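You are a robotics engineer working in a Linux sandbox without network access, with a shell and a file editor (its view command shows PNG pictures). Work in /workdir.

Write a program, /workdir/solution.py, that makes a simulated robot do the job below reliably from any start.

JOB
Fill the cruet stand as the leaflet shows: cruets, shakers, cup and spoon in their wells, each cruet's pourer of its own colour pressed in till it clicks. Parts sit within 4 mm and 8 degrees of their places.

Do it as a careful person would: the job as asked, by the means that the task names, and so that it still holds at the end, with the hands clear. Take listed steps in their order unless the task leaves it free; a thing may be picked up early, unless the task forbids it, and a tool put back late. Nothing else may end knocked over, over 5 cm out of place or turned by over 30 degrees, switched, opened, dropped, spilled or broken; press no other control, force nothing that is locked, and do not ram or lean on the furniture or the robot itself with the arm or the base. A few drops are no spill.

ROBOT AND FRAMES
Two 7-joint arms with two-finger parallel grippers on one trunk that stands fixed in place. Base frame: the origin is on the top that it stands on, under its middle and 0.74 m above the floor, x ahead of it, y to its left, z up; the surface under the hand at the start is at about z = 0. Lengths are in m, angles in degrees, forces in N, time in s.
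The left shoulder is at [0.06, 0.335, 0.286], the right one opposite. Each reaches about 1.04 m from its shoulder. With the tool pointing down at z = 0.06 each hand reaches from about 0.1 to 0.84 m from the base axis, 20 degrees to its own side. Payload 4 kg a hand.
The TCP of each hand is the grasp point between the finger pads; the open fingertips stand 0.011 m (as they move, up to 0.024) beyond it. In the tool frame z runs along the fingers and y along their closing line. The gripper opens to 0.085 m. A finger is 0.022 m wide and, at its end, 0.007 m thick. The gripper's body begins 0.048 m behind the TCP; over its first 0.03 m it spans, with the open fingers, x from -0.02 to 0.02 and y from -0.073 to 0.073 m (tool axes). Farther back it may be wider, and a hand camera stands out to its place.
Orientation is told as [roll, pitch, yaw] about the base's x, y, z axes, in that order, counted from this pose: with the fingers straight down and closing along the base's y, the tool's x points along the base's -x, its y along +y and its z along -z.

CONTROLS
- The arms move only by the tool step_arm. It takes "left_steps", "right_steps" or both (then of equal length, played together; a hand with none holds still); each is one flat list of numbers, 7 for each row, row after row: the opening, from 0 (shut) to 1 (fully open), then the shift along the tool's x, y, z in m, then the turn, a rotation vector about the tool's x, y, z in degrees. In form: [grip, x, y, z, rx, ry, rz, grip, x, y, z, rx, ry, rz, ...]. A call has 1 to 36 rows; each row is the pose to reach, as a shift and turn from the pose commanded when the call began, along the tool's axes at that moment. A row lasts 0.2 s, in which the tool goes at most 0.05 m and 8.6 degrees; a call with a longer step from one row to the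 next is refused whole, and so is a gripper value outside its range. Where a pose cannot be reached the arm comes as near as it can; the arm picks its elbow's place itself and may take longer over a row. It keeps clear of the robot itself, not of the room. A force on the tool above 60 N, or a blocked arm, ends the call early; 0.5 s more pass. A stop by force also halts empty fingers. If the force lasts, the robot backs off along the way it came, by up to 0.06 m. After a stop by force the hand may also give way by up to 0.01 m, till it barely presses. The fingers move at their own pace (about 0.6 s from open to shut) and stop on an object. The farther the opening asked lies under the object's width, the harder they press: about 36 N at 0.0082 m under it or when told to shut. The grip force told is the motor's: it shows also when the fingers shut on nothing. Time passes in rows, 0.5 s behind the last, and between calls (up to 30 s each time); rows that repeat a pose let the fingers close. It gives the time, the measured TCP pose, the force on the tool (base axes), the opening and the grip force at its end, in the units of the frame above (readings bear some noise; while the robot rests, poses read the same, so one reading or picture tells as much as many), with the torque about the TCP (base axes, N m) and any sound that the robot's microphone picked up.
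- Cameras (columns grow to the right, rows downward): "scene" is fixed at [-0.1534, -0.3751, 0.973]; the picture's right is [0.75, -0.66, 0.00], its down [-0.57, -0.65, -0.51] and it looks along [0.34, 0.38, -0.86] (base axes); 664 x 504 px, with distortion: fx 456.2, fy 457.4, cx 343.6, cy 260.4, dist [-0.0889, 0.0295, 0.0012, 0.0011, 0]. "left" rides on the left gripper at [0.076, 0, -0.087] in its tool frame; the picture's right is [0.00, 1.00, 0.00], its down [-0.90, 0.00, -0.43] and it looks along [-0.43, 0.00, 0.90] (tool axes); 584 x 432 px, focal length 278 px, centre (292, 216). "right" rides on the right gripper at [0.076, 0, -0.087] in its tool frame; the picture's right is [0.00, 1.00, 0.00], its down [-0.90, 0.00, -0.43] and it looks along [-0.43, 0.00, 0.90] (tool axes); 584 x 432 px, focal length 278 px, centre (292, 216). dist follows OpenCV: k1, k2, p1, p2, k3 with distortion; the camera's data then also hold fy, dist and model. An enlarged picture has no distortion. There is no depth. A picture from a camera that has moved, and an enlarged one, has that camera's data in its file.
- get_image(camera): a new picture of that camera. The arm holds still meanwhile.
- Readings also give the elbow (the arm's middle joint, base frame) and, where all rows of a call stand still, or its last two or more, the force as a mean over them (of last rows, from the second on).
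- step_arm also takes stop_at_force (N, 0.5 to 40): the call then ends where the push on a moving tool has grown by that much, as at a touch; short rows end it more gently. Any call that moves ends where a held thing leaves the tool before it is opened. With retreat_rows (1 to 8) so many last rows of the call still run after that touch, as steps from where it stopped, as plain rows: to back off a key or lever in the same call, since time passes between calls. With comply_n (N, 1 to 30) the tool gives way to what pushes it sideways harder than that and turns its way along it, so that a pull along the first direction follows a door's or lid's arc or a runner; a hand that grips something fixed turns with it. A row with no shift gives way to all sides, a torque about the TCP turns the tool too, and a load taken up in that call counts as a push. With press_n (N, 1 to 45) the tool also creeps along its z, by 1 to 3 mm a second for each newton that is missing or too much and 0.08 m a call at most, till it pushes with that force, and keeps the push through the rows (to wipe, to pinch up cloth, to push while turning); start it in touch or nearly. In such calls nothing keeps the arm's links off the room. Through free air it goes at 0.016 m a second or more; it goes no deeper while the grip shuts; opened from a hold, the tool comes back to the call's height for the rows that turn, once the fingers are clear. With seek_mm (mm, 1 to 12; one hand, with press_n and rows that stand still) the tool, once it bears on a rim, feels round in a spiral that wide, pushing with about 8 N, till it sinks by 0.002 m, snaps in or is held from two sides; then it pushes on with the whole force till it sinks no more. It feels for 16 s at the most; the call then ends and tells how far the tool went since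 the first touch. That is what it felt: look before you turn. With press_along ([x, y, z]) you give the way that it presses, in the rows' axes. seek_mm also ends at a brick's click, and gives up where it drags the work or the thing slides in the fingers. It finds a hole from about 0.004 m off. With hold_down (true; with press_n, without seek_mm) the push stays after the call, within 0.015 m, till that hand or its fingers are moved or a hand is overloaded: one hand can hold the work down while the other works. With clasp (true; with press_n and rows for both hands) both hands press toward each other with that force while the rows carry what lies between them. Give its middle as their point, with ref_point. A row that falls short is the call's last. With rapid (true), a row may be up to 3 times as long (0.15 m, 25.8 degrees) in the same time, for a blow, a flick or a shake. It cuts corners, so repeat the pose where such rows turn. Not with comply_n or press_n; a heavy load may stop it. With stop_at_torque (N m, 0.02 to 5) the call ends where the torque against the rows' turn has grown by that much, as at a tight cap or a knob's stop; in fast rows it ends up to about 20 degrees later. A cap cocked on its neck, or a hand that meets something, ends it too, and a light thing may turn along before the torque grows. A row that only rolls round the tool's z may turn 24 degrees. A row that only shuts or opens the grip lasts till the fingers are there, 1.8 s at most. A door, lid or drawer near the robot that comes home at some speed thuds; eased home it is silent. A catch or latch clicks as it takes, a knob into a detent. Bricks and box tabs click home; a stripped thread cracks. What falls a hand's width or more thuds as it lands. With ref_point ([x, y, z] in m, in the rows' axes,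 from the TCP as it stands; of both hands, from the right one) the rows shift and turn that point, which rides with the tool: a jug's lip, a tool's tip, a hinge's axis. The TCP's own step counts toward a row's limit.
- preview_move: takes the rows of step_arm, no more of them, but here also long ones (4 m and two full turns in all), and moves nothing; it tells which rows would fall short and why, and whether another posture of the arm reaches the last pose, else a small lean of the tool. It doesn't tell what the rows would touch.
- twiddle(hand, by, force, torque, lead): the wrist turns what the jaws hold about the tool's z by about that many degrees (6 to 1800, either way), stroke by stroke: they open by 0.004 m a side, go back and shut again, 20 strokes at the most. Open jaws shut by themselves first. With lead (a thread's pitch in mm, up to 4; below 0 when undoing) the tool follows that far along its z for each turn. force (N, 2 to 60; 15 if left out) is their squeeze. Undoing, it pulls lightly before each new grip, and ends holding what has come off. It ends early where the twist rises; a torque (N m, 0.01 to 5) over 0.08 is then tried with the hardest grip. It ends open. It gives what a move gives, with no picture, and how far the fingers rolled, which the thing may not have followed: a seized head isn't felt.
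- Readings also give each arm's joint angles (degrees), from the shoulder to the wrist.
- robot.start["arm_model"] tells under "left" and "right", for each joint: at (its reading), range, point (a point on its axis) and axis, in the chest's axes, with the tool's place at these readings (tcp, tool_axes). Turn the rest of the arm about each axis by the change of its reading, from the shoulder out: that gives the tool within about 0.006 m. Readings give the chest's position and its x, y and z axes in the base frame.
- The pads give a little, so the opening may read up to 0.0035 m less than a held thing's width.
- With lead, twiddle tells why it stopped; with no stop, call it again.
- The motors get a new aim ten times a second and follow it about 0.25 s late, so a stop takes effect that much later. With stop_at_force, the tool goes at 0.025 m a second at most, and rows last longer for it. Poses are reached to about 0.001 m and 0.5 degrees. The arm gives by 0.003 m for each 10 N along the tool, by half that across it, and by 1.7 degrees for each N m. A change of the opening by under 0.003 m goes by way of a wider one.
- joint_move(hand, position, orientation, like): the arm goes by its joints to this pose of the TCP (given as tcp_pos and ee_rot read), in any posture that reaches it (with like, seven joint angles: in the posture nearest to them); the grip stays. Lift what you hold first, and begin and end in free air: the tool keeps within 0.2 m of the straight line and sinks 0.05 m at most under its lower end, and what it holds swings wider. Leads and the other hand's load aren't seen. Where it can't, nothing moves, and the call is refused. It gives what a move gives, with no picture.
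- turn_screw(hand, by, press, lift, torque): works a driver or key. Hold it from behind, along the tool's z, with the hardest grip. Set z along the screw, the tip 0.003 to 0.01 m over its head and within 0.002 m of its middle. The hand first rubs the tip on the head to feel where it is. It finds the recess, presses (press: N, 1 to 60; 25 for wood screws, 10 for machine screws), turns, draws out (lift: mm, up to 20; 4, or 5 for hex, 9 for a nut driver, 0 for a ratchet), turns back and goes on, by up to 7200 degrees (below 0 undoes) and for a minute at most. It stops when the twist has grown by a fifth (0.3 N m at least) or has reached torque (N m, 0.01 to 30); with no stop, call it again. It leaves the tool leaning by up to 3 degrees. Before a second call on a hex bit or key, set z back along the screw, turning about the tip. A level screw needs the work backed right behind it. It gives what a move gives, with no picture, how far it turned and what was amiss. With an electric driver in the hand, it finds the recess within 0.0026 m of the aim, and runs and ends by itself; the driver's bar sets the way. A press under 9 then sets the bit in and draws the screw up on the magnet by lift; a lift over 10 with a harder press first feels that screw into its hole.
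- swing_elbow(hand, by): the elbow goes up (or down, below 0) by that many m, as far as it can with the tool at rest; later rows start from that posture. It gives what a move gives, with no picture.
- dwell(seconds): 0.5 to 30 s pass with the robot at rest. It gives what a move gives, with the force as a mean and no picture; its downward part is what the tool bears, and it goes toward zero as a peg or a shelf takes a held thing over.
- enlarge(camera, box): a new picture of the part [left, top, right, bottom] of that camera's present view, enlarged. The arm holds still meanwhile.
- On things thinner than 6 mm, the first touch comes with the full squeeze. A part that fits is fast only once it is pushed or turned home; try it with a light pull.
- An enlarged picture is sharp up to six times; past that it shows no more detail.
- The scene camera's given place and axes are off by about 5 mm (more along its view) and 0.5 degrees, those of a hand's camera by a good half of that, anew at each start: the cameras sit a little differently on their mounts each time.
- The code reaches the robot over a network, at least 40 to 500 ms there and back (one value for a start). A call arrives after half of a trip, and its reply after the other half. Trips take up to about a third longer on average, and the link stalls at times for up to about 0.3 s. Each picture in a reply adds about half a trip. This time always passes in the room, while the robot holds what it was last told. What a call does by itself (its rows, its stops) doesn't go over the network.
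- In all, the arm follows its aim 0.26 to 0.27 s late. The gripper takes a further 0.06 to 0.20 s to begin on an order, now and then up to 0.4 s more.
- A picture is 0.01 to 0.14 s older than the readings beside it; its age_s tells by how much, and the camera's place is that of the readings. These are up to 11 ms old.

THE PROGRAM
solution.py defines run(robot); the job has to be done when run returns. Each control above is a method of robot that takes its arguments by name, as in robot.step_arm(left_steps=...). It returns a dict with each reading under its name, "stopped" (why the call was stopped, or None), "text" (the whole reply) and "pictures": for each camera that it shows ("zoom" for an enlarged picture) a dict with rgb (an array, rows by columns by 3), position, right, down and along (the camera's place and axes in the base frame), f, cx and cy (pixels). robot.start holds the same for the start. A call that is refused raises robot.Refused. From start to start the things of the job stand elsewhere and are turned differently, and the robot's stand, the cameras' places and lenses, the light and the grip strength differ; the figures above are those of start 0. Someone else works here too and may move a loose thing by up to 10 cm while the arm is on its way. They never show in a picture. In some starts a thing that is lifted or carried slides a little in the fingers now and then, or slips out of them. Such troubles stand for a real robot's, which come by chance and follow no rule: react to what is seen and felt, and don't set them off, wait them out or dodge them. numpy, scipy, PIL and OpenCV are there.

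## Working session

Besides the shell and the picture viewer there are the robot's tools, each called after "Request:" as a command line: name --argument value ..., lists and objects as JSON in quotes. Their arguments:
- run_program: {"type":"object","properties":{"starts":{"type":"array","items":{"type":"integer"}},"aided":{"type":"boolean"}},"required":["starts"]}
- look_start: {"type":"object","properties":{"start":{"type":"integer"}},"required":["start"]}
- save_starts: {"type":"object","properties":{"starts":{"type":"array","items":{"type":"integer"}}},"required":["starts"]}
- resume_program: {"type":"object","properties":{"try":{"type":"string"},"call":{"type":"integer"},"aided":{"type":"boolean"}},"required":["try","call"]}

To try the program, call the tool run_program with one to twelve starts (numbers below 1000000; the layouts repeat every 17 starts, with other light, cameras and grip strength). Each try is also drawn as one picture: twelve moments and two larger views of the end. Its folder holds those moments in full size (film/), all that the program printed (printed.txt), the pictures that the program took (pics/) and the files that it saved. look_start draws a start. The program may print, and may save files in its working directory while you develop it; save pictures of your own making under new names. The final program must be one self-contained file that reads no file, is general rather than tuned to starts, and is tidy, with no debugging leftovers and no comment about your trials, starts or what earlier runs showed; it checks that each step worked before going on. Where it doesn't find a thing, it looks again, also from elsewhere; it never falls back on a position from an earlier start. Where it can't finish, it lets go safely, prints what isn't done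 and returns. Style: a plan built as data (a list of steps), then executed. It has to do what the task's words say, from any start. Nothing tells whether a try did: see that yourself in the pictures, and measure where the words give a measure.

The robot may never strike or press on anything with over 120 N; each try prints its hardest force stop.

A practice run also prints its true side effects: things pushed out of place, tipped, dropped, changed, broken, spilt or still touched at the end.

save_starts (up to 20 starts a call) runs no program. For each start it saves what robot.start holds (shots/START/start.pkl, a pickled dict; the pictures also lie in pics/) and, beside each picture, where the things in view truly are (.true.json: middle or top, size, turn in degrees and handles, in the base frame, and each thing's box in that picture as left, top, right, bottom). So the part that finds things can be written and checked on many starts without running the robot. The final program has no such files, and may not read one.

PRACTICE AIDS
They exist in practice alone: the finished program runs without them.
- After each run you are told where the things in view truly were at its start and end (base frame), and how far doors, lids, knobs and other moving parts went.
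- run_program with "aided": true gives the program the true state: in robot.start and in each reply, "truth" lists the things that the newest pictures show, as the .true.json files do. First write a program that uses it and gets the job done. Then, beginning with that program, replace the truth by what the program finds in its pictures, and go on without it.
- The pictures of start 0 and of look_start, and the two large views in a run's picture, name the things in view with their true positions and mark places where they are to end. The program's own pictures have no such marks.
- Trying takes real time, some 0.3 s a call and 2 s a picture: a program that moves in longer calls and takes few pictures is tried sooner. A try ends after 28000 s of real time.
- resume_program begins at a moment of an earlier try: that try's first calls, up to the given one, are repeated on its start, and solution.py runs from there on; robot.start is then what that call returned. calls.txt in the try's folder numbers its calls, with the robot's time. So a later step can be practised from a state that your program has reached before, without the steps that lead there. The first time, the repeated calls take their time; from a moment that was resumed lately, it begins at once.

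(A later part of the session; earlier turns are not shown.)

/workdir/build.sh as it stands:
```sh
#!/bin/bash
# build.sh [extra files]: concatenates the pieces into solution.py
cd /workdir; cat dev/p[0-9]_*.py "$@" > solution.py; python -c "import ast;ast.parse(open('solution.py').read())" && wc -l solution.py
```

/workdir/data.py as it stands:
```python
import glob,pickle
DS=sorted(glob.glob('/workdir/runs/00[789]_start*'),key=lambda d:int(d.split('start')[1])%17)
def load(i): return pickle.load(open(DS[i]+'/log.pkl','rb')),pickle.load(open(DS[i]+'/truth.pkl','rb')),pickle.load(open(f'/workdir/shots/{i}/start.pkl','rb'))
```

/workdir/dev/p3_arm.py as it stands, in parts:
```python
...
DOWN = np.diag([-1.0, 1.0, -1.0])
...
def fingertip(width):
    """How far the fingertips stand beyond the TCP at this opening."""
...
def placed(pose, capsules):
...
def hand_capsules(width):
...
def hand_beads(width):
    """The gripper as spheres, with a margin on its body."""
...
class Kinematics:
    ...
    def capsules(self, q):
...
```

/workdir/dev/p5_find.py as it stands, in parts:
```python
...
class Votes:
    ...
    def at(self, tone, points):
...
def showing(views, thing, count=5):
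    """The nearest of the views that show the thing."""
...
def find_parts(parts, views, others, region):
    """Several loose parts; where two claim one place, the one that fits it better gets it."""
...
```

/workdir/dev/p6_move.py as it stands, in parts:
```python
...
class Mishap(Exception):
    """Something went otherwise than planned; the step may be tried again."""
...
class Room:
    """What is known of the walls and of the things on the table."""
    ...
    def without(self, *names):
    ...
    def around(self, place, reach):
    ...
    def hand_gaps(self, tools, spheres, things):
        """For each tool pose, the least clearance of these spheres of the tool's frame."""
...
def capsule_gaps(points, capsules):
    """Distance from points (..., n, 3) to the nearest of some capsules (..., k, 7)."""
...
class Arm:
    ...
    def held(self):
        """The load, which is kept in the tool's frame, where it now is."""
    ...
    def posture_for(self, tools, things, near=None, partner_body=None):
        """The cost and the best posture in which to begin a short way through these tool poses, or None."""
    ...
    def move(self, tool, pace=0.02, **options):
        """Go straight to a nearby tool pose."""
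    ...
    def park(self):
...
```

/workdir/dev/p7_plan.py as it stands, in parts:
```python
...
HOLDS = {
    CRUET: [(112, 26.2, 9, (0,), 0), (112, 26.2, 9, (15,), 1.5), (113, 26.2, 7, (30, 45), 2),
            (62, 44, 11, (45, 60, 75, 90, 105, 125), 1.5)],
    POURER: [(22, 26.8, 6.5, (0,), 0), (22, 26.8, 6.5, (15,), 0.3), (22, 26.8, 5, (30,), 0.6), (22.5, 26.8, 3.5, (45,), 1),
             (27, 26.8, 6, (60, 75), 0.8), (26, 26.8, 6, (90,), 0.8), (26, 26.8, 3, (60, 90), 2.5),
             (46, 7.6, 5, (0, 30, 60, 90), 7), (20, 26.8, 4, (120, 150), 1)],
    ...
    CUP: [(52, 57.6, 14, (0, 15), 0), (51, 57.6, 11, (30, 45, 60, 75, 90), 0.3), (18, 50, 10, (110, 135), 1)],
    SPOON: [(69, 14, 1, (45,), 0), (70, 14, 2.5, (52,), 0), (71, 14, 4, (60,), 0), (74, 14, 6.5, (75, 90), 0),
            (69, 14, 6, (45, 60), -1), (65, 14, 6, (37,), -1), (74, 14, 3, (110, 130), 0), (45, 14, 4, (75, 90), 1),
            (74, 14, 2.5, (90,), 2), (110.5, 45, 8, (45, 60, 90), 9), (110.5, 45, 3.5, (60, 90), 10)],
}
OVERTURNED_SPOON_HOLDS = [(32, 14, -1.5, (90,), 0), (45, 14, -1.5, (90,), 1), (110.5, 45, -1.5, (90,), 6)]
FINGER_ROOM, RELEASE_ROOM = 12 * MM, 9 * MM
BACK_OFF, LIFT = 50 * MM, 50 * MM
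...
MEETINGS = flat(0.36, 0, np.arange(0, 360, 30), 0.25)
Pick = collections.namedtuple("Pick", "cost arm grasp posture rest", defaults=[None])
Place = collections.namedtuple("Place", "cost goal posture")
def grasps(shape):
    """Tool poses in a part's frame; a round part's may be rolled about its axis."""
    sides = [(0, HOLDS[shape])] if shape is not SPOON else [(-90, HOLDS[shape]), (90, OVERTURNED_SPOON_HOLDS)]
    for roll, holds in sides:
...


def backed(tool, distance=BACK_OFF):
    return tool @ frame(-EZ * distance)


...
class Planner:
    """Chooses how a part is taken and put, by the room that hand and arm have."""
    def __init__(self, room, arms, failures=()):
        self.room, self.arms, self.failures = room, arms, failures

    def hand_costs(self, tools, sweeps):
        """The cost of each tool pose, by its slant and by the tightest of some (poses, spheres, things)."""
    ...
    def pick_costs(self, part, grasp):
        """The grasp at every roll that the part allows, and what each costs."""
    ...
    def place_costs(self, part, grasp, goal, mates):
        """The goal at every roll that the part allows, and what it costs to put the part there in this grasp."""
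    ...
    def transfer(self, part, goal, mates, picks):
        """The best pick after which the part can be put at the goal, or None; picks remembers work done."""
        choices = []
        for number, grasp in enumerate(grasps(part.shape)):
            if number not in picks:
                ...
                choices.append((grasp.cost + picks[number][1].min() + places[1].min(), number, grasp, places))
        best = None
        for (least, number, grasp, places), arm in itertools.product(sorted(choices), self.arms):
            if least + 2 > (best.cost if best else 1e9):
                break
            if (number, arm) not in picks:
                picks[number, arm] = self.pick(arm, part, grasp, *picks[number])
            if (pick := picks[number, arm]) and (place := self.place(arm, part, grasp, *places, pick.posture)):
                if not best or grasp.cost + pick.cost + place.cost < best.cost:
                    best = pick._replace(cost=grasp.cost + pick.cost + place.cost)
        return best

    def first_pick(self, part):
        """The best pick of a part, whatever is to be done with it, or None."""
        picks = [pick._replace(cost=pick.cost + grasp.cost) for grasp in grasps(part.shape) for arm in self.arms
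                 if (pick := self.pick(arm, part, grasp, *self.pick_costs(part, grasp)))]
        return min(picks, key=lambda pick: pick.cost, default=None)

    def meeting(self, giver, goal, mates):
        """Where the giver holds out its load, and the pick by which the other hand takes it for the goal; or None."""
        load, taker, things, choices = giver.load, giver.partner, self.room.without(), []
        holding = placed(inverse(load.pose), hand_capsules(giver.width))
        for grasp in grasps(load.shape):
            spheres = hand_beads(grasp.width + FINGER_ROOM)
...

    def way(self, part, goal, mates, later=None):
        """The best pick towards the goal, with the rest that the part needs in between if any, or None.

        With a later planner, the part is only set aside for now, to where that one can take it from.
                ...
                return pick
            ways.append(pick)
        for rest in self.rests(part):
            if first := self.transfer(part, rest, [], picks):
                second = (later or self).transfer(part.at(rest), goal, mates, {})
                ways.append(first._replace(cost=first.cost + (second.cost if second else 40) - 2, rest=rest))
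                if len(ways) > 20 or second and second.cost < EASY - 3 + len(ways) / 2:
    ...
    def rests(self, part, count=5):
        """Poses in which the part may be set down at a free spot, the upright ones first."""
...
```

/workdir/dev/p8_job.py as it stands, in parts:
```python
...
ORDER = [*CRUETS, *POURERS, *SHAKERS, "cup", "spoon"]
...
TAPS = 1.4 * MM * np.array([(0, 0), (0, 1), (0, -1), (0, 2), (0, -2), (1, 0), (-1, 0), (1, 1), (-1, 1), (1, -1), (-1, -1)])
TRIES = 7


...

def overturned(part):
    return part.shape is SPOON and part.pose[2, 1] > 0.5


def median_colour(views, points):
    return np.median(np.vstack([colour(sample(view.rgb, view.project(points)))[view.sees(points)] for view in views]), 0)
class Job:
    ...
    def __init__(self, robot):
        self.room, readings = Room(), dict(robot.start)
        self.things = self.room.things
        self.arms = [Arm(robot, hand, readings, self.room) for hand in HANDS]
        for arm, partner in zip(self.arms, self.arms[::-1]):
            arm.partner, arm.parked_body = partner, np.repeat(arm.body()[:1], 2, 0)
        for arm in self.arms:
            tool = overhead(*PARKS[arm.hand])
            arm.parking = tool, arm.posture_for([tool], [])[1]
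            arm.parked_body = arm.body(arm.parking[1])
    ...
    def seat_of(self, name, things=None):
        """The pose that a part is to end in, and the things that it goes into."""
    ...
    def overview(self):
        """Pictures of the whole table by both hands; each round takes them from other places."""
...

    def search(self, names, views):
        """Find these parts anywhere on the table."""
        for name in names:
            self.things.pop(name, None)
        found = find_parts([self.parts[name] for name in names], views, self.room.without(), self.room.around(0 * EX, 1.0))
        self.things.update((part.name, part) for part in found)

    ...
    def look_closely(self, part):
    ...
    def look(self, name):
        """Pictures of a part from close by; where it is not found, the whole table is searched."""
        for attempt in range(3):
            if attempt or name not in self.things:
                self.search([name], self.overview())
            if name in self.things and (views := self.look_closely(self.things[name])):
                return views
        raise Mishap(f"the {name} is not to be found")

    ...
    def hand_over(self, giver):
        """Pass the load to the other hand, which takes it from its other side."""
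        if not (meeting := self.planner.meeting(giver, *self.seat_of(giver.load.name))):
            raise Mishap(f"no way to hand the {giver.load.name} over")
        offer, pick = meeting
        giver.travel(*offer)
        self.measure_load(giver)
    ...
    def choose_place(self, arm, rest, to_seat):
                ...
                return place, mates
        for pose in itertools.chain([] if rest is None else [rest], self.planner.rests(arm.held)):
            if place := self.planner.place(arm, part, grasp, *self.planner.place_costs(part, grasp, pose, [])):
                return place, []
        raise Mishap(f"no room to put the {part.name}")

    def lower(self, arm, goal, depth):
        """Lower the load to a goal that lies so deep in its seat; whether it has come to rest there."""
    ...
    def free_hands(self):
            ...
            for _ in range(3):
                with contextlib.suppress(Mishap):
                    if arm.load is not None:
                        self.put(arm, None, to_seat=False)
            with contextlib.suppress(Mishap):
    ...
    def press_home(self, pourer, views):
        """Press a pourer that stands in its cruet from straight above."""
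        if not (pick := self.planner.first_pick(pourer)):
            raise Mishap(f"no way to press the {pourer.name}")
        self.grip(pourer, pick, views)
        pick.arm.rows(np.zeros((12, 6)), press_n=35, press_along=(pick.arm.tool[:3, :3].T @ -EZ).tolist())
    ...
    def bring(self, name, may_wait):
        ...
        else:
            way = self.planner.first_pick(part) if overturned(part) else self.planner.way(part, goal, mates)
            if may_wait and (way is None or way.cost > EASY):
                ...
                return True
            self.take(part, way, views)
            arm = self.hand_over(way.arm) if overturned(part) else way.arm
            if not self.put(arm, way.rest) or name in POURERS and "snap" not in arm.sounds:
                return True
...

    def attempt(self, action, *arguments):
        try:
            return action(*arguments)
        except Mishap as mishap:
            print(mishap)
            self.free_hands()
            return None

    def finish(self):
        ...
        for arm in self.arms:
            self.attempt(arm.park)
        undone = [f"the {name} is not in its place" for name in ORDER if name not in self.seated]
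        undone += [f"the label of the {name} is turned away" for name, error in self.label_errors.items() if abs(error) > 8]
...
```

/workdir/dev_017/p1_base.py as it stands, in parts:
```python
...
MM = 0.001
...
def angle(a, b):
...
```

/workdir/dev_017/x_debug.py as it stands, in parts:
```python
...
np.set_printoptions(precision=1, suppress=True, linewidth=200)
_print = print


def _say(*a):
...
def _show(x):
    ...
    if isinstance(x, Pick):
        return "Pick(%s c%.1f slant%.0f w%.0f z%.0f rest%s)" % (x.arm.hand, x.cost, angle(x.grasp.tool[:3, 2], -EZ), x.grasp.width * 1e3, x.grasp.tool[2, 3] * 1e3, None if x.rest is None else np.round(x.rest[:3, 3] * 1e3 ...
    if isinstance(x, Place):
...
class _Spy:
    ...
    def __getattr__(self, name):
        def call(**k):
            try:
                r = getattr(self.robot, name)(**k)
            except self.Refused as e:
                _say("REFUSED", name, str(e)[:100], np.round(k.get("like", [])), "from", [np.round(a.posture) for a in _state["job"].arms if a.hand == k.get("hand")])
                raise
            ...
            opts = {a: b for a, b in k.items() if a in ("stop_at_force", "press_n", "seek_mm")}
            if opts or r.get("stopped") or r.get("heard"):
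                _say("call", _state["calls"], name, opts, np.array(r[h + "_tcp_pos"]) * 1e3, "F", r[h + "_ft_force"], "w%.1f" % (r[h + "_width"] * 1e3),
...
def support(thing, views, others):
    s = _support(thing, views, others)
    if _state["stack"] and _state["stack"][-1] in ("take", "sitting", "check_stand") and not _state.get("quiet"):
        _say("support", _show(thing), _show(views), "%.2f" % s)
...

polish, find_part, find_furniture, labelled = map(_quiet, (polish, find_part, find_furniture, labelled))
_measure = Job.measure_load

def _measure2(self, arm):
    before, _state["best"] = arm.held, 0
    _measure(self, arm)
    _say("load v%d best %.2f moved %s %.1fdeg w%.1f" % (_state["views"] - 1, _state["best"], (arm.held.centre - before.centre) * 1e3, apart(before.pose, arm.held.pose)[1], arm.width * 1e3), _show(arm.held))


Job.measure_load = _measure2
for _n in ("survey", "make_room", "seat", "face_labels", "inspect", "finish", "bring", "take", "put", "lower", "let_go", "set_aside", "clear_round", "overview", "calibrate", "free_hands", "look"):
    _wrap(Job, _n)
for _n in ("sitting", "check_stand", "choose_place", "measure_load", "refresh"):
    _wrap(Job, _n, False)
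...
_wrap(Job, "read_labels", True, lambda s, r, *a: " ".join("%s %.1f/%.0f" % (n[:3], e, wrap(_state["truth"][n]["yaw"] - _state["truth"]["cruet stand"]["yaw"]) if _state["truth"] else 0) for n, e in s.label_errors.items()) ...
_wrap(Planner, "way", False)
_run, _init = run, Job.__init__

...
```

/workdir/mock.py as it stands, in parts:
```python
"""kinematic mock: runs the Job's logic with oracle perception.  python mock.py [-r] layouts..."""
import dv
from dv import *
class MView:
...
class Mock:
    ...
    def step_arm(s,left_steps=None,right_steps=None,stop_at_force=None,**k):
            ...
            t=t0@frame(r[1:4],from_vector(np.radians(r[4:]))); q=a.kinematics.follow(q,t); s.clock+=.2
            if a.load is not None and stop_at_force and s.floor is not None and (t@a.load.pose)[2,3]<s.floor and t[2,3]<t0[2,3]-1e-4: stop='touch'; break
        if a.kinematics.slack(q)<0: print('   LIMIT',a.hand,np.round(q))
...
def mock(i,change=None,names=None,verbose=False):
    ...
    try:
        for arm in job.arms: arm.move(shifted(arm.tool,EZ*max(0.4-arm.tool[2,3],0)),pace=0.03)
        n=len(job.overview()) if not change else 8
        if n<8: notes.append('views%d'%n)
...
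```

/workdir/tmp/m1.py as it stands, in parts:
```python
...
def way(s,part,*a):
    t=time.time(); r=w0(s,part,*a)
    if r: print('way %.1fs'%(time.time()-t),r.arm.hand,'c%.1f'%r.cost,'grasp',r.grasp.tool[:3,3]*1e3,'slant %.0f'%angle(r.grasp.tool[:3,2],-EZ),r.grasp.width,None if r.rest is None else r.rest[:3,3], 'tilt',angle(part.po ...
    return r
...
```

```bash
cd /workdir && python - <<'E'
import re
def sub(f,a,b,n=1):
    s=open(f).read(); assert s.count(a)>=1,(f,a); open(f,'w').write(s.replace(a,b) if n==0 else s.replace(a,b,n))
P7,P8='dev/p7_plan.py','dev/p8_job.py'
s=open(P7).read()
i,j=s.index("    SPOON: [(69, 14, 1"),s.index("}\nOVERTURNED")
s=s[:i]+'''    SPOON: [(69, 14, 1, (45,), 0), (70, 14, 2.5, (52,), 0), (71, 14, 4, (60,), 0), (74, 14, 6.5, (75, 90), 0),
            (69, 14, 6, (45, 60), -0.5), (65, 14, 1, (37,), 0), (60, 14, 0, (30,), 0.5), (52, 14, -3.5, (24,), 4),
            (74, 14, 3, (110, 130), 0), (45, 14, 4, (75, 90), 1), (45, 14, 1, (110,), 1), (45, 14, -3, (130,), 2),
            (74, 14, 2.5, (90,), 2), (110.5, 45, 8, (0, 15, 30, 45, 60, 90), 9), (110.5, 45, 3.5, (60, 90), 10)],
'''+s[j:]
i,j=s.index("    def first_pick"),s.index("    def way(self, part")
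s=s[:i]+'''    def all_picks(self, part):
        """The picks of a part, whatever is to be done with it, the best first."""
        picks = [pick._replace(cost=pick.cost + grasp.cost) for grasp in grasps(part.shape) for arm in self.arms
                 if (pick := self.pick(arm, part, grasp, *self.pick_costs(part, grasp)))]
        return sorted(picks, key=lambda pick: pick.cost)

    def meeting(self, giver, part, hold, goal, mates):
        """The pick by which the other hand takes a part for the goal, and where the giver holds it out; or None."""
        taker, things, choices = giver.partner, self.room.without(part.name), []
        holding = placed(hold.tool, hand_capsules(hold.width))
        for grasp in grasps(part.shape):
            spheres = hand_beads(grasp.width + FINGER_ROOM)
            points = carry(np.array([backed(grasp.tool, d) for d in (0, 0.025, BACK_OFF)]), spheres[:, :3])
            if (capsule_gaps(points, holding) - spheres[:, 3]).min() < 8 * MM:
                continue
            place = self.place(taker, part, grasp, *self.place_costs(part, grasp, goal, mates), None, giver.parked_body)
            for pose in MEETINGS if place else ():
                offer, tool = pose @ hold.tool, pose @ grasp.tool
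                if (given := giver.posture_for([offer, backed(offer, 0.1)], things)) and (taken := taker.posture_for(
                        [backed(tool, 0.1), tool], things, place.posture, giver.kinematics.capsules(given[1]))):
                    cost = grasp.cost + place.cost + (given[0] + taken[0]) / 2
                    choices.append((Pick(cost, taker, grasp, taken[1]), offer, given[1]))
        return min(choices, key=lambda choice: choice[0].cost, default=None)

    def relay(self, part, goal, mates):
        """The best pick after which the other hand can take the part over and put it at the goal, or None."""
        picks = (pick._replace(cost=pick.cost + meeting[0].cost, relayed=True) for pick in self.all_picks(part)
                 if (meeting := self.meeting(pick.arm, part, pick.grasp, goal, mates)))
        return min(itertools.islice(picks, 8), key=lambda pick: pick.cost, default=None)

'''+s[j:]
s=s.replace('''Pick = collections.namedtuple("Pick", "cost arm grasp posture rest", defaults=[None])''','''Pick = collections.namedtuple("Pick", "cost arm grasp posture rest relayed", defaults=[None, False])''')
s=s.replace('''            ways.append(pick)
        for rest in self.rests(part):''','''            ways.append(pick)
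        if not later and part.shape is SPOON and (pick := self.relay(part, goal, mates)):
            ways.append(pick)
        for rest in self.rests(part):''')
s=s.replace('''        """The best pick towards the goal, with the rest that the part needs in between if any, or None.
''','''        """The best pick towards the goal, with the rest or the change of hands that it needs if any, or None.
''')
open(P7,'w').write(s)
sub(P8,'''        if not (meeting := self.planner.meeting(giver, *self.seat_of(giver.load.name))):
            raise Mishap(f"no way to hand the {giver.load.name} over")
        offer, pick = meeting
''','''        if not (meeting := self.planner.meeting(giver, giver.load, giver.grasp, *self.seat_of(giver.load.name))):
            raise Mishap(f"no way to hand the {giver.load.name} over")
        pick, *offer = meeting
''')
sub(P8,'''        if not (pick := self.planner.first_pick(pourer)):
            raise Mishap(f"no way to press the {pourer.name}")
''','''        if not (pick := next(iter(self.planner.all_picks(pourer)), None)):
            raise Mishap(f"no way to press the {pourer.name}")
''')
sub(P8,"way = self.planner.first_pick(part) if overturned(part) else self.planner.way(part, goal, mates)","way = self.planner.way(part, goal, mates)")
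sub(P8,"arm = self.hand_over(way.arm) if overturned(part) else way.arm","arm = self.hand_over(way.arm) if way.relayed else way.arm")
sub(P8,'''def overturned(part):
    return part.shape is SPOON and part.pose[2, 1] > 0.5


''','')
sub(P8,'''        for pose in itertools.chain([] if rest is None else [rest], self.planner.rests(arm.held)):
            if place := self.planner.place(arm, part, grasp, *self.planner.place_costs(part, grasp, pose, [])):
                return place, []
''','''        for pose in itertools.chain([] if rest is None else [rest], self.planner.rests(arm.held)):
            for air in (0, 4 * MM)[:1 + (part.shape is SPOON)]:
                goals, costs = self.planner.place_costs(part, grasp, shifted(pose, EZ * air), [])
                if place := self.planner.place(arm, part, grasp, goals, costs):
                    return place, []
''')
sub(P8,'''    def attempt(self, action, *arguments):
        try:
            return action(*arguments)
''','''    def attempt(self, action, *arguments):
        """Do something that may go wrong, unless time is up or a hand could not be freed."""
        if self.readings["clock"] > PATIENCE or any(arm.load is not None for arm in self.arms):
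            return None
        try:
            return action(*arguments)
''')
sub(P8,'''            self.attempt(arm.park)
''','''            with contextlib.suppress(Mishap):
                arm.park()
''')
sub(P8,"TRIES = 7\n","TRIES, PATIENCE = 7, 5000\n")
sub(P8,'''        self.room, readings = Room(), dict(robot.start)''','''        self.room, self.readings = Room(), dict(robot.start)''')
sub(P8,"Arm(robot, hand, readings, self.room)","Arm(robot, hand, self.readings, self.room)")
sub(P8,'''    def search(self, names, views):
        """Find these parts anywhere on the table."""
        for name in names:
            self.things.pop(name, None)
        found = find_parts([self.parts[name] for name in names], views, self.room.without(), self.room.around(0 * EX, 1.0))
''','''    def search(self, names, views, phantoms=()):
        """Find these parts anywhere on the table, but not where the phantoms are."""
        for name in names:
            self.things.pop(name, None)
        found = find_parts([self.parts[name] for name in names], views, [*self.room.without(), *phantoms],
                           self.room.around(0 * EX, 1.0))
''')
sub(P8,'''        for attempt in range(3):
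            if attempt or name not in self.things:
                self.search([name], self.overview())
            if name in self.things and (views := self.look_closely(self.things[name])):
                return views
''','''        phantoms = []
        for attempt in range(3):
            if attempt or name not in self.things:
                self.search([name], self.overview(), phantoms[1:])
            if name in self.things:
                phantoms.append(self.things[name])
                if views := self.look_closely(self.things[name]):
                    return views
        self.things.pop(name, None)
''')
# mock: touch with the table
sub('mock.py',"            if a.load is not None and stop_at_force","            if a.load is None and stop_at_force==2.5 and s.job.room.hand_gaps(t[None],hand_beads(a.width),s.job.room.without('spoon'))[0]<0: stop='touch'; break\n            if a.load is not None and stop_at_force")
sub('mock.py',"import dv\n","import dv,warnings; warnings.simplefilter('ignore')\n")
sub('tmp/m1.py',"None if r.rest","r.relayed,None if r.rest")
E
cat > tmp/m1.sh <<'E'
export OMP_NUM_THREADS=1
(timeout 500 python -u $1 0 1 2 3 4 5 6 7 8 > tmp/o1.txt 2>&1 &  timeout 500 python -u $1 9 10 11 12 13 14 15 16 > tmp/o2.txt 2>&1; wait); cat tmp/o1.txt tmp/o2.txt | cut -c1-${W:-200}
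E
bash tmp/m1.sh tmp/m1.py | sed 's/tilt.*//'
```

```text
way 2.9s right c18.2 grasp [  0.   -13.57 110.5 ] slant 90 0.045 False [ 0.46 -0.23  0.01] 
0 sim102 cpu10 watch 43/43  spo:r90/45
   LIMIT left [ 38.  62.  -5. -16.   6. 134. 144.]
way 8.3s right c15.1 grasp [  0.   -19.31  50.17] slant 75 0.014 True None 
1 sim127 cpu9 watch 36/37  spo:l0/45
way 1.4s left c17.1 grasp [  0.   -15.65 119.53] slant 60 0.045 False None 
2 sim121 cpu3 watch 53/53  spo:l60/45
way 5.0s right c23.0 grasp [  0.   -21.49  74.  ] slant 90 0.014 False [ 0.38 -0.31  0.01] 
way 8.5s right c14.5 grasp [  0.   -21.49  74.  ] slant 90 0.014 False [ 0.38 -0.31  0.01] 
way 7.7s right c13.9 grasp [  0.   -12.    80.78] slant 30 0.014 False None 
3 sim230 cpu23 watch 43/44  spo>rest:r90/14 spo:r30/14
way 3.3s left c11.5 grasp [  0.   -16.9   78.53] slant 75 0.014 False None 
4 sim87 cpu4 watch 44/44  spo:l75/14
way 0.6s right c8.5 grasp [  0.   -13.84  83.36] slant 37 0.014 False None 
5 sim109 cpu2 watch 42/42  spo:r37/14
39 no way to take the spoon ['!no way to take the spoon']
52 no way to take the spoon ['!no way to take the spoon', '!no way to take the spoon']
61 no way to take the spoon ['!no way to take the spoon', '!no way to take the spoon', '!no way to take the spoon']
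73 no way to take the spoon ['!no way to take the spoon', '!no way to take the spoon', '!no way to take the spoon', '!no way to take the spoon']
82 no way to take the spoon ['!no way to take the spoon', '!no way to take the spoon', '!no way to take the spoon', '!no way to take the spoon']
94 no way to take the spoon ['!no way to take the spoon', '!no way to take the spoon', '!no way to take the spoon', '!no way to take the spoon']
103 no way to take the spoon ['!no way to take the spoon', '!no way to take the spoon', '!no way to take the spoon', '!no way to take the spoon']
6 sim106 cpu13 watch 0/0 FAIL !no way to take the spoon
way 6.2s right c14.3 grasp [  0.   -16.9   78.53] slant 75 0.014 False [ 0.35 -0.24  0.01] 
way 0.4s right c5.9 grasp [  0.   -13.84  83.36] slant 37 0.014 False None 
7 sim146 cpu8 watch 36/37  spo>rest:r75/14 spo:r37/14
way 1.6s right c15.1 grasp [  0.   -11.75 117.28] slant 60 0.045 False None 
8 sim82 cpu2 watch 46/46  spo:r60/45
way 8.3s right c11.8 grasp [  0.   -12.    80.78] slant 30 0.014 False None 
9 sim99 cpu9 watch 44/44  spo:r30/14
way 7.4s right c13.2 grasp [  0.   -21.49  74.  ] slant 90 0.014 False [ 0.35 -0.14  0.01] 
way 8.4s right c13.1 grasp [  0.   -21.49  74.  ] slant 90 0.014 False [ 0.35 -0.14  0.01] 
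way 8.3s right c13.0 grasp [  0.   -21.49  74.  ] slant 90 0.014 False [ 0.35 -0.14  0.01] 
way 8.2s right c13.0 grasp [  0.   -21.49  74.  ] slant 90 0.014 False [ 0.35 -0.14  0.01] 
way 8.3s right c13.0 grasp [  0.   -21.49  74.  ] slant 90 0.014 False [ 0.35 -0.14  0.01] 
way 7.9s right c13.0 grasp [  0.   -21.49  74.  ] slant 90 0.014 False [ 0.35 -0.14  0.01] 
way 7.9s right c13.1 grasp [  0.   -21.49  74.  ] slant 90 0.014 False [ 0.35 -0.14  0.01] 
10 sim413 cpu61 watch 35/35 FAIL spo>rest:r90/14
way 6.0s left c14.1 grasp [  0.   -19.73  66.82] slant 110 0.014 False [ 0.35 -0.24  0.01] 
way 0.4s right c6.5 grasp [  0.   -13.84  83.36] slant 37 0.014 False None 
11 sim171 cpu8 watch 43/44  spo>rest:l110/14 spo:r37/14
way 4.9s left c15.2 grasp [  0.   -21.6   37.14] slant 110 0.014 True None 
12 sim138 cpu6 watch 40/42  spo:r0/45
   LIMIT left [ 39.  64.   3. -21.  -4. 137. 138.]
24 no way to take the spoon ['!no way to take the spoon']
40 no way to take the spoon ['!no way to take the spoon', '!no way to take the spoon']
50 no way to take the spoon ['!no way to take the spoon', '!no way to take the spoon', '!no way to take the spoon']
65 no way to take the spoon ['!no way to take the spoon', '!no way to take the spoon', '!no way to take the spoon', '!no way to take the spoon']
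75 no way to take the spoon ['!no way to take the spoon', '!no way to take the spoon', '!no way to take the spoon', '!no way to take the spoon']
89 no way to take the spoon ['!no way to take the spoon', '!no way to take the spoon', '!no way to take the spoon', '!no way to take the spoon']
99 no way to take the spoon ['!no way to take the spoon', '!no way to take the spoon', '!no way to take the spoon', '!no way to take the spoon']
13 sim103 cpu8 watch 0/0 FAIL !no way to take the spoon
way 1.9s right c18.7 grasp [  0.   -21.49  74.  ] slant 90 0.014 False [ 0.38 -0.23  0.01] 
way 0.6s right c7.7 grasp [  0.   -16.26  85.26] slant 45 0.014 False None 
14 sim173 cpu4 watch 33/37  spo>rest:r90/14 spo:r45/14
way 0.5s left c6.8 grasp [  0.   -16.26  85.26] slant 45 0.014 False None 
15 sim108 cpu1 watch 43/43  spo:l45/14
way 2.8s right c12.4 grasp [  0.   -21.49  74.  ] slant 90 0.014 False [ 0.38 -0.37  0.01] 
way 0.5s left c8.2 grasp [  0.   -16.26  85.26] slant 45 0.014 False None 
16 sim177 cpu5 watch 36/40  spo>rest:r90/14 spo:l45/14
```

```bash
cd /workdir && cat > tmp/m4.py <<'E'
import sys
sys.path.insert(0,'/workdir')
import mock,dv
from dv import *
for i in range(17):
    S=load(i)[2]; print(i,np.array(S['left_tcp_pos']),np.array(S['left_joint angles']),np.array(S['right_tcp_pos']),np.array(S['right_joint angles'])) if i in (1,13) else 0
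def filled(job):
    for n in ORDER[:-1]:
        job.things[n]=job.parts[n].at(job.seat_of(n)[0]); job.seated.add(n)
w0=Planner.way
def way(s,part,*a):
    r=w0(s,part,*a); d=s.transfer(part,*a[:2],{})
    print('pose',part.pose[:3,3],part.pose[:3,2],'direct',d and d.cost,'way',r.cost,None if r.rest is None else (r.rest[:3,3],r.rest[:3,2]))
    if r.rest is not None: d=s.transfer(part.at(r.rest),*a[:2],{}); print('   second',d.cost,d.arm.hand,d.grasp.tool[:3,3],d.posture)
    return r
Planner.way=way; dv.TRIES=2
mock.mock(10,filled,['spoon'],True)
E
python tmp/m4.py
```

```text
1 [ 0.54 -0.04  0.31] [ 35.5  44.8  -6.   40.    4.2  95.4 140.7] [ 0.39 -0.49  0.34] [   7.9    8.8   39.6   92.5   -5.7   80.8 -147.7]
13 [ 0.54 -0.08  0.32] [ 40.1  49.7  -1.   27.8   0.8 102.5 139.5] [ 0.35 -0.5   0.25] [   1.3    8.3   36.5  109.4   -5.5   64.  -142.7]
pose [ 0.42 -0.08  0.01] [-0.1  -0.98  0.19] direct None way 13.216157122480062 (array([ 0.35, -0.14,  0.01]), array([ 0.5 , -0.86,  0.14]))
   second 11.263020520298742 right [ 0.   -0.01  0.08] [ 11.13  53.63  38.11 103.66 -52.79  86.02  -3.16]
pose [ 0.35 -0.14  0.01] [ 0.5  -0.86  0.14] direct 14.636648999680258 way 13.096020696105539 (array([ 0.35, -0.14,  0.01]), array([ 0.5 , -0.86,  0.14]))
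   second 11.49942717804718 right [ 0.   -0.01  0.08] [-13.02  48.25   0.05 102.63 -34.12  67.69 157.43]
10 sim125 cpu18 watch 35/35 FAIL spo>rest:r90/14
```

```bash
cd /workdir && cat > ed.py <<'E'
P1,P2,P3,P4,P5,P6,P7,P8=['dev/'+n+'.py' for n in 'p1_base p2_shapes p3_arm p4_vision p5_find p6_move p7_plan p8_job'.split()]
XD='dev/x_debug.py'
def sub(f,a,b,n=1):
    s=open(f).read(); assert s.count(a)>=1,(f,a); assert n==0 or s.count(a)==1,('many',f,a); open(f,'w').write(s.replace(a,b))
def cut(f,a,b,new):
    """replace from the start of a up to (not including) b"""
    s=open(f).read(); assert s.count(a)==1,(f,a,s.count(a)); i=s.index(a); j=s.index(b,i+1); open(f,'w').write(s[:i]+new+s[j:])
E
python - <<'E'
from ed import *
sub(P8,'''        for arm in self.arms:
            arm.move(shifted(arm.tool, EZ * max(0.4 - arm.tool[2, 3], 0)), pace=0.03)
''','')
sub('mock.py',"        for arm in job.arms: arm.move(shifted(arm.tool,EZ*max(0.4-arm.tool[2,3],0)),pace=0.03)\n","")
sub(P7,'''        self.room, self.arms, self.failures = room, arms, failures
''','''        self.room, self.arms, self.failures = room, arms, failures
        self.detours = collections.Counter()
''')
sub(P7,'''                ways.append(first._replace(cost=first.cost + (second.cost if second else 40) - 2, rest=rest))''',
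'''                cost = first.cost + (second.cost if second else 40) + 6 * self.detours[part.name] - 2
                ways.append(first._replace(cost=cost, rest=rest))''')
sub(P8,'''            self.take(part, way, views)
            arm = self.hand''','''            self.take(part, way, views)
            self.planner.detours[name] += way.rest is not None
            arm = self.hand''')
E
cat > tmp/m1.sh <<'E'
export OMP_NUM_THREADS=1
(timeout 560 python -u $1 0 1 2 3 4 5 6 7 8 > tmp/o1.txt 2>&1 &  timeout 560 python -u $1 9 10 11 12 13 14 15 16 > tmp/o2.txt 2>&1; wait); cat tmp/o1.txt tmp/o2.txt | cut -c1-${W:-200}
E
W=300 bash tmp/m1.sh mock.py
```

```text
0 sim1037 cpu34 watch 46/59  spo:r90/45 OK
1 sim1108 cpu34 watch 40/49  spo:l0/45 OK
2 sim1159 cpu28 watch 45/61  pep>rest:l110/35 spo:l60/45 OK
3 sim1172 cpu50 watch 44/53  spo>rest:r90/14 yel>rest:r90/27 spo:r30/14 OK
4 sim1294 cpu43 watch 44/58  bal>rest:l125/44 sal>rest:l90/35 spo>rest:l90/14 spo:r45/14 OK
5 sim1003 cpu20 watch 40/53  spo:r37/14 OK
6 sim1266 cpu70 watch 41/58  bal>rest:l90/44 pur>rest:r90/27 !no way to take the spoon !Not done: the spoon is not in its place.
7 sim1211 cpu32 watch 40/53  bal>rest:l90/44 spo>rest:r75/14 spo:r37/14 OK
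8 sim1122 cpu26 watch 44/51  nowatch:lem spo:r60/45 OK
9 sim1015 cpu31 watch 43/47  spo:r30/14 OK
10 sim1059 cpu40 watch 39/45  spo>rest:r90/14 spo:r37/14 OK
11 sim1106 cpu39 watch 44/57  sal>rest:r110/35 spo:r0/45 OK
12 sim1537 cpu85 watch 40/53  oil>rest:l90/44 lem>rest:l0/26 spo:l0/45 OK
13 sim1303 cpu47 watch 46/56  lem>rest:l90/44 !no way to take the spoon !Not done: the spoon is not in its place.
14 sim1224 cpu40 watch 43/54  sal>rest:l135/35 spo:r90/14 OK
15 sim1064 cpu23 watch 40/61  spo:l45/14 OK
16 sim1110 cpu26 watch 40/48  spo>rest:r90/14 spo:l45/14 OK
```

```bash
cd /workdir && cat > tmp/m5.py <<'E'
import sys
sys.path.insert(0,'/workdir')
from dv import *
ims=[]
for i in (6,13):
    V,T,F,parts,S=scene(i); sp=parts[-1].at(POSES[i]['spoon'])
    room,arms,_=world(i)
    print(i,sp.pose[:3,3],sp.pose[:3,2],sp.pose[:3,1],room.bounds.ravel(),sorted((round(t.distance(sp.skin).min()*1e3),t.name) for t in room.without('spoon'))[:4])
    for v in [v for v in V if 'spoon' in v.tag][:2]: ims.append(cv2.resize(draw(v,[sp],1),(584,432)))
    pl=Planner(room,arms)
    for g in list(grasps(SPOON)):
        tools,c=pl.pick_costs(sp,g)
        if np.isfinite(c[0]): print('  ',g.tool[:3,3]*1e3,round(angle(g.tool[:3,2],-EZ)),c,[pl.pick(a,sp,g,tools,c) is not None for a in arms])
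cv2.imwrite('tmp/m.png',np.vstack([np.hstack(ims[:2]),np.hstack(ims[2:])]))
E
python tmp/m5.py
```

```text
6 [ 0.34 -0.42  0.01] [0.07 0.97 0.24] [ 0.32  0.2  -0.92] [ 0.   -0.55  0.72  0.66] [(0, 'drying board'), (11, 'purple pourer'), (77, 'cup'), (120, 'yellow pourer')]
   [  0.   -21.49  74.  ] 90 [3.99] [False, False]
   [  0.   -21.49  74.  ] 90 [3.99] [False, False]
13 [ 0.19 -0.4   0.01] [ 0.6  -0.79  0.1 ] [-0.01 -0.14 -0.99] [ 0.   -0.66  0.72  0.55] [(0, 'drying board'), (24, 'green pourer'), (142, 'cup'), (204, 'yellow pourer')]
   [  0.   -15.65 119.53] 60 [1.88] [False, False]
   [  0.   -15.65 119.53] 60 [1.88] [False, False]Traceback (most recent call last):
  File "/workdir/tmp/m5.py", line 14, in <module>
    cv2.imwrite('tmp/m.png',np.vstack([np.hstack(ims[:2]),np.hstack(ims[2:])]))
                                                          ~~~~~~~~~^^^^^^^^^
    return _nx.concatenate(arrs, 1, dtype=dtype, casting=casting)
           ~~~~~~~~~~~~~~~^^^^^^^^^^^^^^^^^^^^^^^^^^^^^^^^^^^^^^^
ValueError: need at least one array to concatenate
```

View /workdir/tmp/m.png

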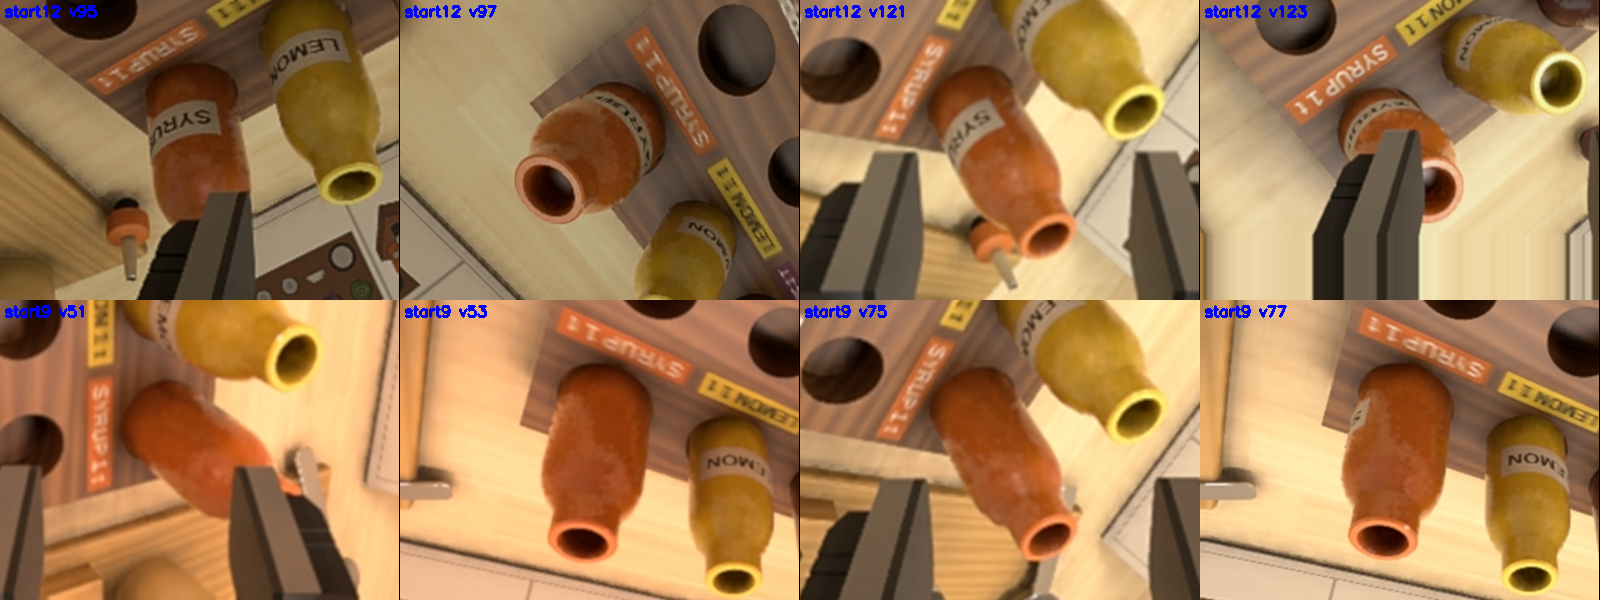

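```bash
cd /workdir && cat > tmp/m5.py <<'E'
import sys
sys.path.insert(0,'/workdir')
from dv import *
ims=[]
for i in (6,13):
    V,T,F,parts,S=scene(i); sp=parts[-1].at(POSES[i]['spoon'])
    for v in showing(V,sp,2): ims.append(cv2.resize(draw(v,[sp],3,crop=sp),(532,400)))
cv2.imwrite('tmp/m.png',np.vstack([np.hstack(ims[:2]),np.hstack(ims[2:])]))
E
python tmp/m5.py
```

```text
(no output)
```

View /workdir/tmp/m.png

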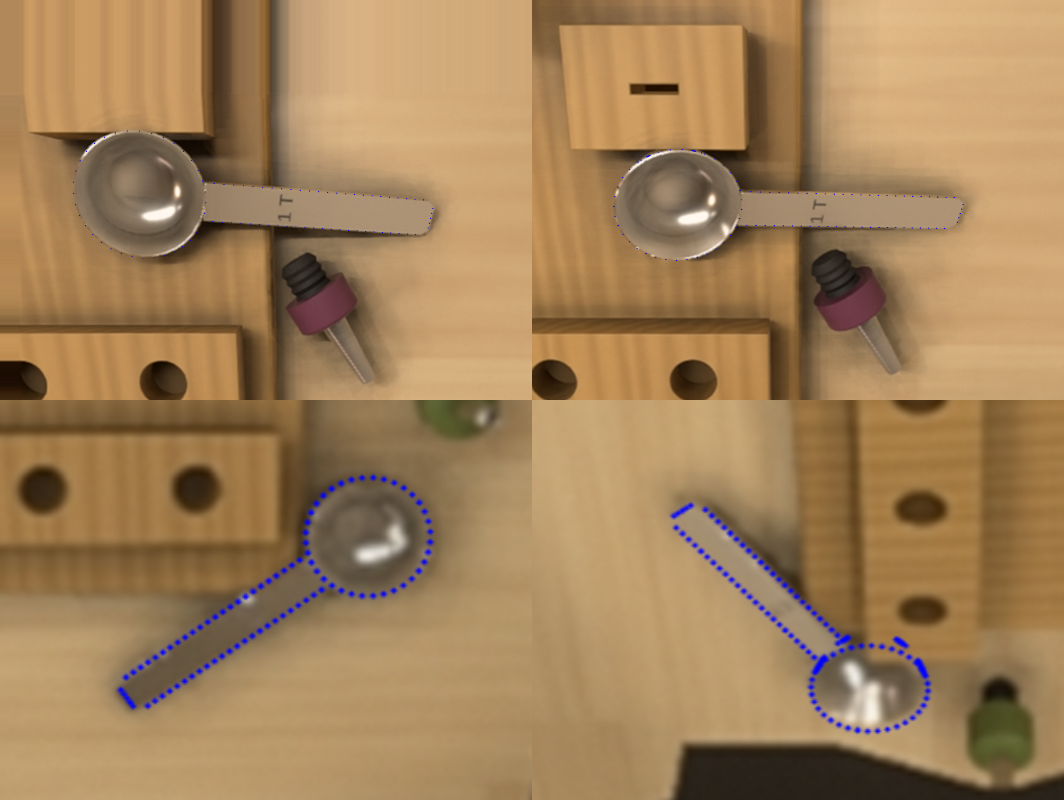

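```bash
cd /workdir && python - <<'E'
from ed import *
cut(P7,"OVERTURNED_SPOON_HOLDS = [","FINGER_ROOM,",'''# The same for a spoon that is awkward to get at, each with the turns that take the tool round the spoon.
ODD_SPOON_HOLDS = [
    (turn(EZ, [180]), [(32, 14, -1.5, (90,), 0), (45, 14, -1.5, (90,), 1), (110.5, 45, -1.5, (90,), 6)]),
    (turn(EZ, [-20, 20]), [(height, 14, 1, (60, 90, 120), 12) for height in (22, 48, 70)]),
    (turn(EY, [-36, -18, 18, 36]), [(110.5, 45, 6, (55, 90, 125), 12)]),
]
''')
cut(P7,"    sides = [(0, HOLDS[shape])]","\n\ndef backed",'''    groups = [([np.eye(3)], HOLDS[shape])] + ODD_SPOON_HOLDS * (shape is SPOON)
    for spins, holds in groups:
        for spin, (height, width, bite, slants, cost) in itertools.product(spins, holds):
            for slant, flip in itertools.product(slants, (0, 180)):
                tool = frame(EZ * height * MM, spin @ turn(EZ, -90) @ turn(EY, slant) @ DOWN @ turn(EZ, flip))
                yield Grasp(tool @ frame(EZ * (bite * MM - fingertip(width * MM))), width * MM, cost)
''')
sub(P7,"(74, 14, 2.5, (90,), 2), (110.5","(74, 14, 2.5, (90,), 2), (22, 14, 1, (60, 90, 120), 4),\n            (110.5")
cut(P7,"        choices = []\n        for number, grasp in enumerate(grasps(part.shape)):","    def all_picks",'''        best = None
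        for dear in (False, True):
            choices = []
            for number, grasp in enumerate(grasps(part.shape)):
                if (grasp.cost > 5) != dear or best and best.cost < grasp.cost + 3:
                    continue
                if number not in picks:
                    picks[number] = self.pick_costs(part, grasp)
                if np.isfinite(picks[number][1]).any():
                    places = self.place_costs(part, grasp, goal, mates)
                    choices.append((grasp.cost + picks[number][1].min() + places[1].min(), number, grasp, places))
            for (least, number, grasp, places), arm in itertools.product(sorted(choices), self.arms):
                if least + 2 > (best.cost if best else 1e9):
                    break
                if (number, arm) not in picks:
                    picks[number, arm] = self.pick(arm, part, grasp, *picks[number])
                if (pick := picks[number, arm]) and (place := self.place(arm, part, grasp, *places, pick.posture)):
                    if not best or grasp.cost + pick.cost + place.cost < best.cost:
                        best = pick._replace(cost=grasp.cost + pick.cost + place.cost)
        return best

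''')
E
cat > tmp/m3.py <<'E'
import sys,warnings; warnings.simplefilter('ignore')
sys.path.insert(0,'/workdir')
from dv import *
G=list(grasps(SPOON)); print(len(G))
for g in G[::2]:
    B=hand_beads(g.width+0.002); P=carry(g.tool,B[:,:3])
    d=((SPOON.handle.distance(P) if g.width>.02 else SPOON.bowl.distance(local(SPOON.seat,P)))-B[:,3]).min()*1e3
    if d<2: print(g.tool[:3,3]*1e3,g.tool[:3,2],g.width,'%.1f'%d)
E
python tmp/m3.py; export OMP_NUM_THREADS=1; python mock.py 6 & python mock.py 13; wait
```

```text
122
[  0.   -11.18  77.11] [-0.    0.41 -0.91] 0.014 0.2
13 sim1141 cpu25 watch 46/55  lem>rest:l90/44 spo>rest:l90/14 spo:r37/14 OK
6 sim1133 cpu28 watch 42/47  bal>rest:l90/44 spo:r60/14 OK
```

```bash
cd /workdir && python - <<'E'
from ed import *
sub(XD,'_print = print\n','_print = print\nPATIENCE, _CAP = 2100, 2500\n')
sub(XD,'''            try:
                r = getattr(self.robot, name)(**k)
''','''            if _state["clock"] > _CAP:
                raise RuntimeError("cap")
            try:
                r = getattr(self.robot, name)(**k)
''')
sub(XD,'("take", "sitting", "check_stand")','("grip", "sitting", "check_stand")')
cut(XD,"def _measure2(self, arm):","Job.measure_load = _measure2",'''def _measure2(self, arm):
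    before, _state["best"] = arm.held, 0
    r = _measure(self, arm)
    _say("load v%d best %.2f moved %s %.1fdeg w%.1f" % (_state["views"] - 1, _state["best"], (arm.held.centre - before.centre) * 1e3, apart(before.pose, arm.held.pose)[1], arm.width * 1e3), _show(arm.held), "" if r else "NOWATCH")
    return r


''')
sub(XD,'"bring", "take", "put",','"bring", "grip", "hand_over", "press_home", "put",')
sub(XD,'("sitting", "check_stand", "choose_place", "measure_load", "refresh")','("sitting", "check_stand", "choose_place", "measure_load", "refresh", "find_label", "close_on")')
sub(XD,'''x.grasp.tool[2, 3] * 1e3, None if x.rest is None else np.round(x.rest[:3, 3] * 1e3))''','''x.grasp.tool[2, 3] * 1e3, "RELAY" if x.relayed else None if x.rest is None else np.round(x.rest[:3, 3] * 1e3))''')
sub(XD,"polish, find_part, find_furniture, labelled = map(_quiet, (polish, find_part, find_furniture, labelled))","polish, find_part, find_furniture, labelled, calibrated = map(_quiet, (polish, find_part, find_furniture, labelled, calibrated))")
sub(XD,'''            if opts or r.get("stopped")''','''            if name == "joint_move":
                _state["swings"] = _state.get("swings", 0) + 1
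            if opts or r.get("stopped")''')
sub(XD,'''_wrap(Planner, "way", False)''','''_wrap(Planner, "way", False)
_wrap(Router, "search", False)''')
E
./build.sh dev/x_debug.py; cat lg.sh rp.py; rm -rf runs/01[0-6]*/pics; df -h . | tail -1
```

```text
2296 solution.py
#!/bin/bash
# lg.sh RUN t0 t1 [exclude-regex]
awk -v a=$2 -v b=$3 '{t=$1+0; if ($1 ~ /^[0-9.]+$/) cur=t; if (cur>=a && cur<=b) print}' /workdir/runs/$1/log.txt | grep -Ev "< (refresh|measure_load|look |bring|overview)|> let_go|${4:-XXXX}" | sed -E 's/ +cpu[0-9]+//; s/ +/ /g; s/step_arm //; s/.stop_at_force.: /f/; s/\[ /[/g' | cut -c1-${W:-190}
"""replay helper: R=Run('015_start0'); R.view(n); R.job(n)"""
from dv import *
class Run:
    def __init__(s,name):
        s.dir='/workdir/runs/'+name; s.recs=[]; f=open(s.dir+'/views.pkl','rb')
        while True:
            try: s.recs.append(pickle.load(f))
            except Exception: break
        s.layout=int(name.split('start')[1].split('_')[0])%17; s.lenses={}; s.S=pickle.load(open(f'/workdir/shots/{s.layout}/start.pkl','rb'))
    def lens(s,r):
        key=(r['hand'],r['mount'].tobytes(),r['balance'] and r['balance'][1])
        if key not in s.lenses:
            l=Lens(s.S['pictures'][r['hand']],np.eye(4)); l.mount,l.stretch=r['mount'],r['stretch']
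            if r['balance']: l.balance(*r['balance'])
            s.lenses[key]=l
        return s.lenses[key]
    def view(s,n,final=True):
        r=s.recs[n]; p=dict(r['picture']); p['rgb']=cv2.imdecode(np.frombuffer(p['rgb'],np.uint8),1)
        lr=[x for x in s.recs if x.get('hand')==r['hand']][-1] if final else r
        v=View(p,s.lens(lr),r['tool'],r['body']); v.raw=p['rgb']; v.number=n; v.hand=r['hand']; return v
    def job(s,n):
        r=s.recs[n]; j=Job(Fake(s.S)); j.arms[0].readings.update(r['readings']); j.room.bounds=r['bounds'].copy(); j.room.unseen_height=0
        al={t.name:t for t in j.furniture}|j.parts
        j.things.update({k:al[k].at(p) for k,p in r['things'].items()}); j.seated=set(r['seated'])
        for a in j.arms:
            ls=[x for x in s.recs if x.get('hand')==a.hand]
            if ls: a.lens=s.lens(ls[-1])
            if a.hand in r['loads']: a.load=al[r['loads'][a.hand][0]].at(r['loads'][a.hand][1])
        return j
    def show(s,ns,z=1.0,cols=3,w=600,out='/workdir/tmp/m.png',extra=lambda n:[],mask=False,marks=True):
        ims=[]
        for n in ns:
            j=s.job(min(n+1,len(s.recs)-1)) ; j0=s.job(n); v=s.view(n)
            th=list(j0.things.values())+[a.held for a in j0.arms if a.load is not None]
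            ims.append(draw(v,(th if marks else [])+extra(n),2,mask,others=th))
        cv2.imwrite(out,mont(ims,cols,w,['v%d %.0fs %s'%(n,s.recs[n]['clock'],'/'.join(s.recs[n]['stack'][-2:])) for n in ns]))
if __name__=='__main__':
    Run(sys.argv[1]).show([int(a) for a in sys.argv[2:] if a!='-'],cols=3 if len(sys.argv)>4 else 2,marks='-' not in sys.argv)
/dev/vda        252G  5.0G   77G   7% /
```

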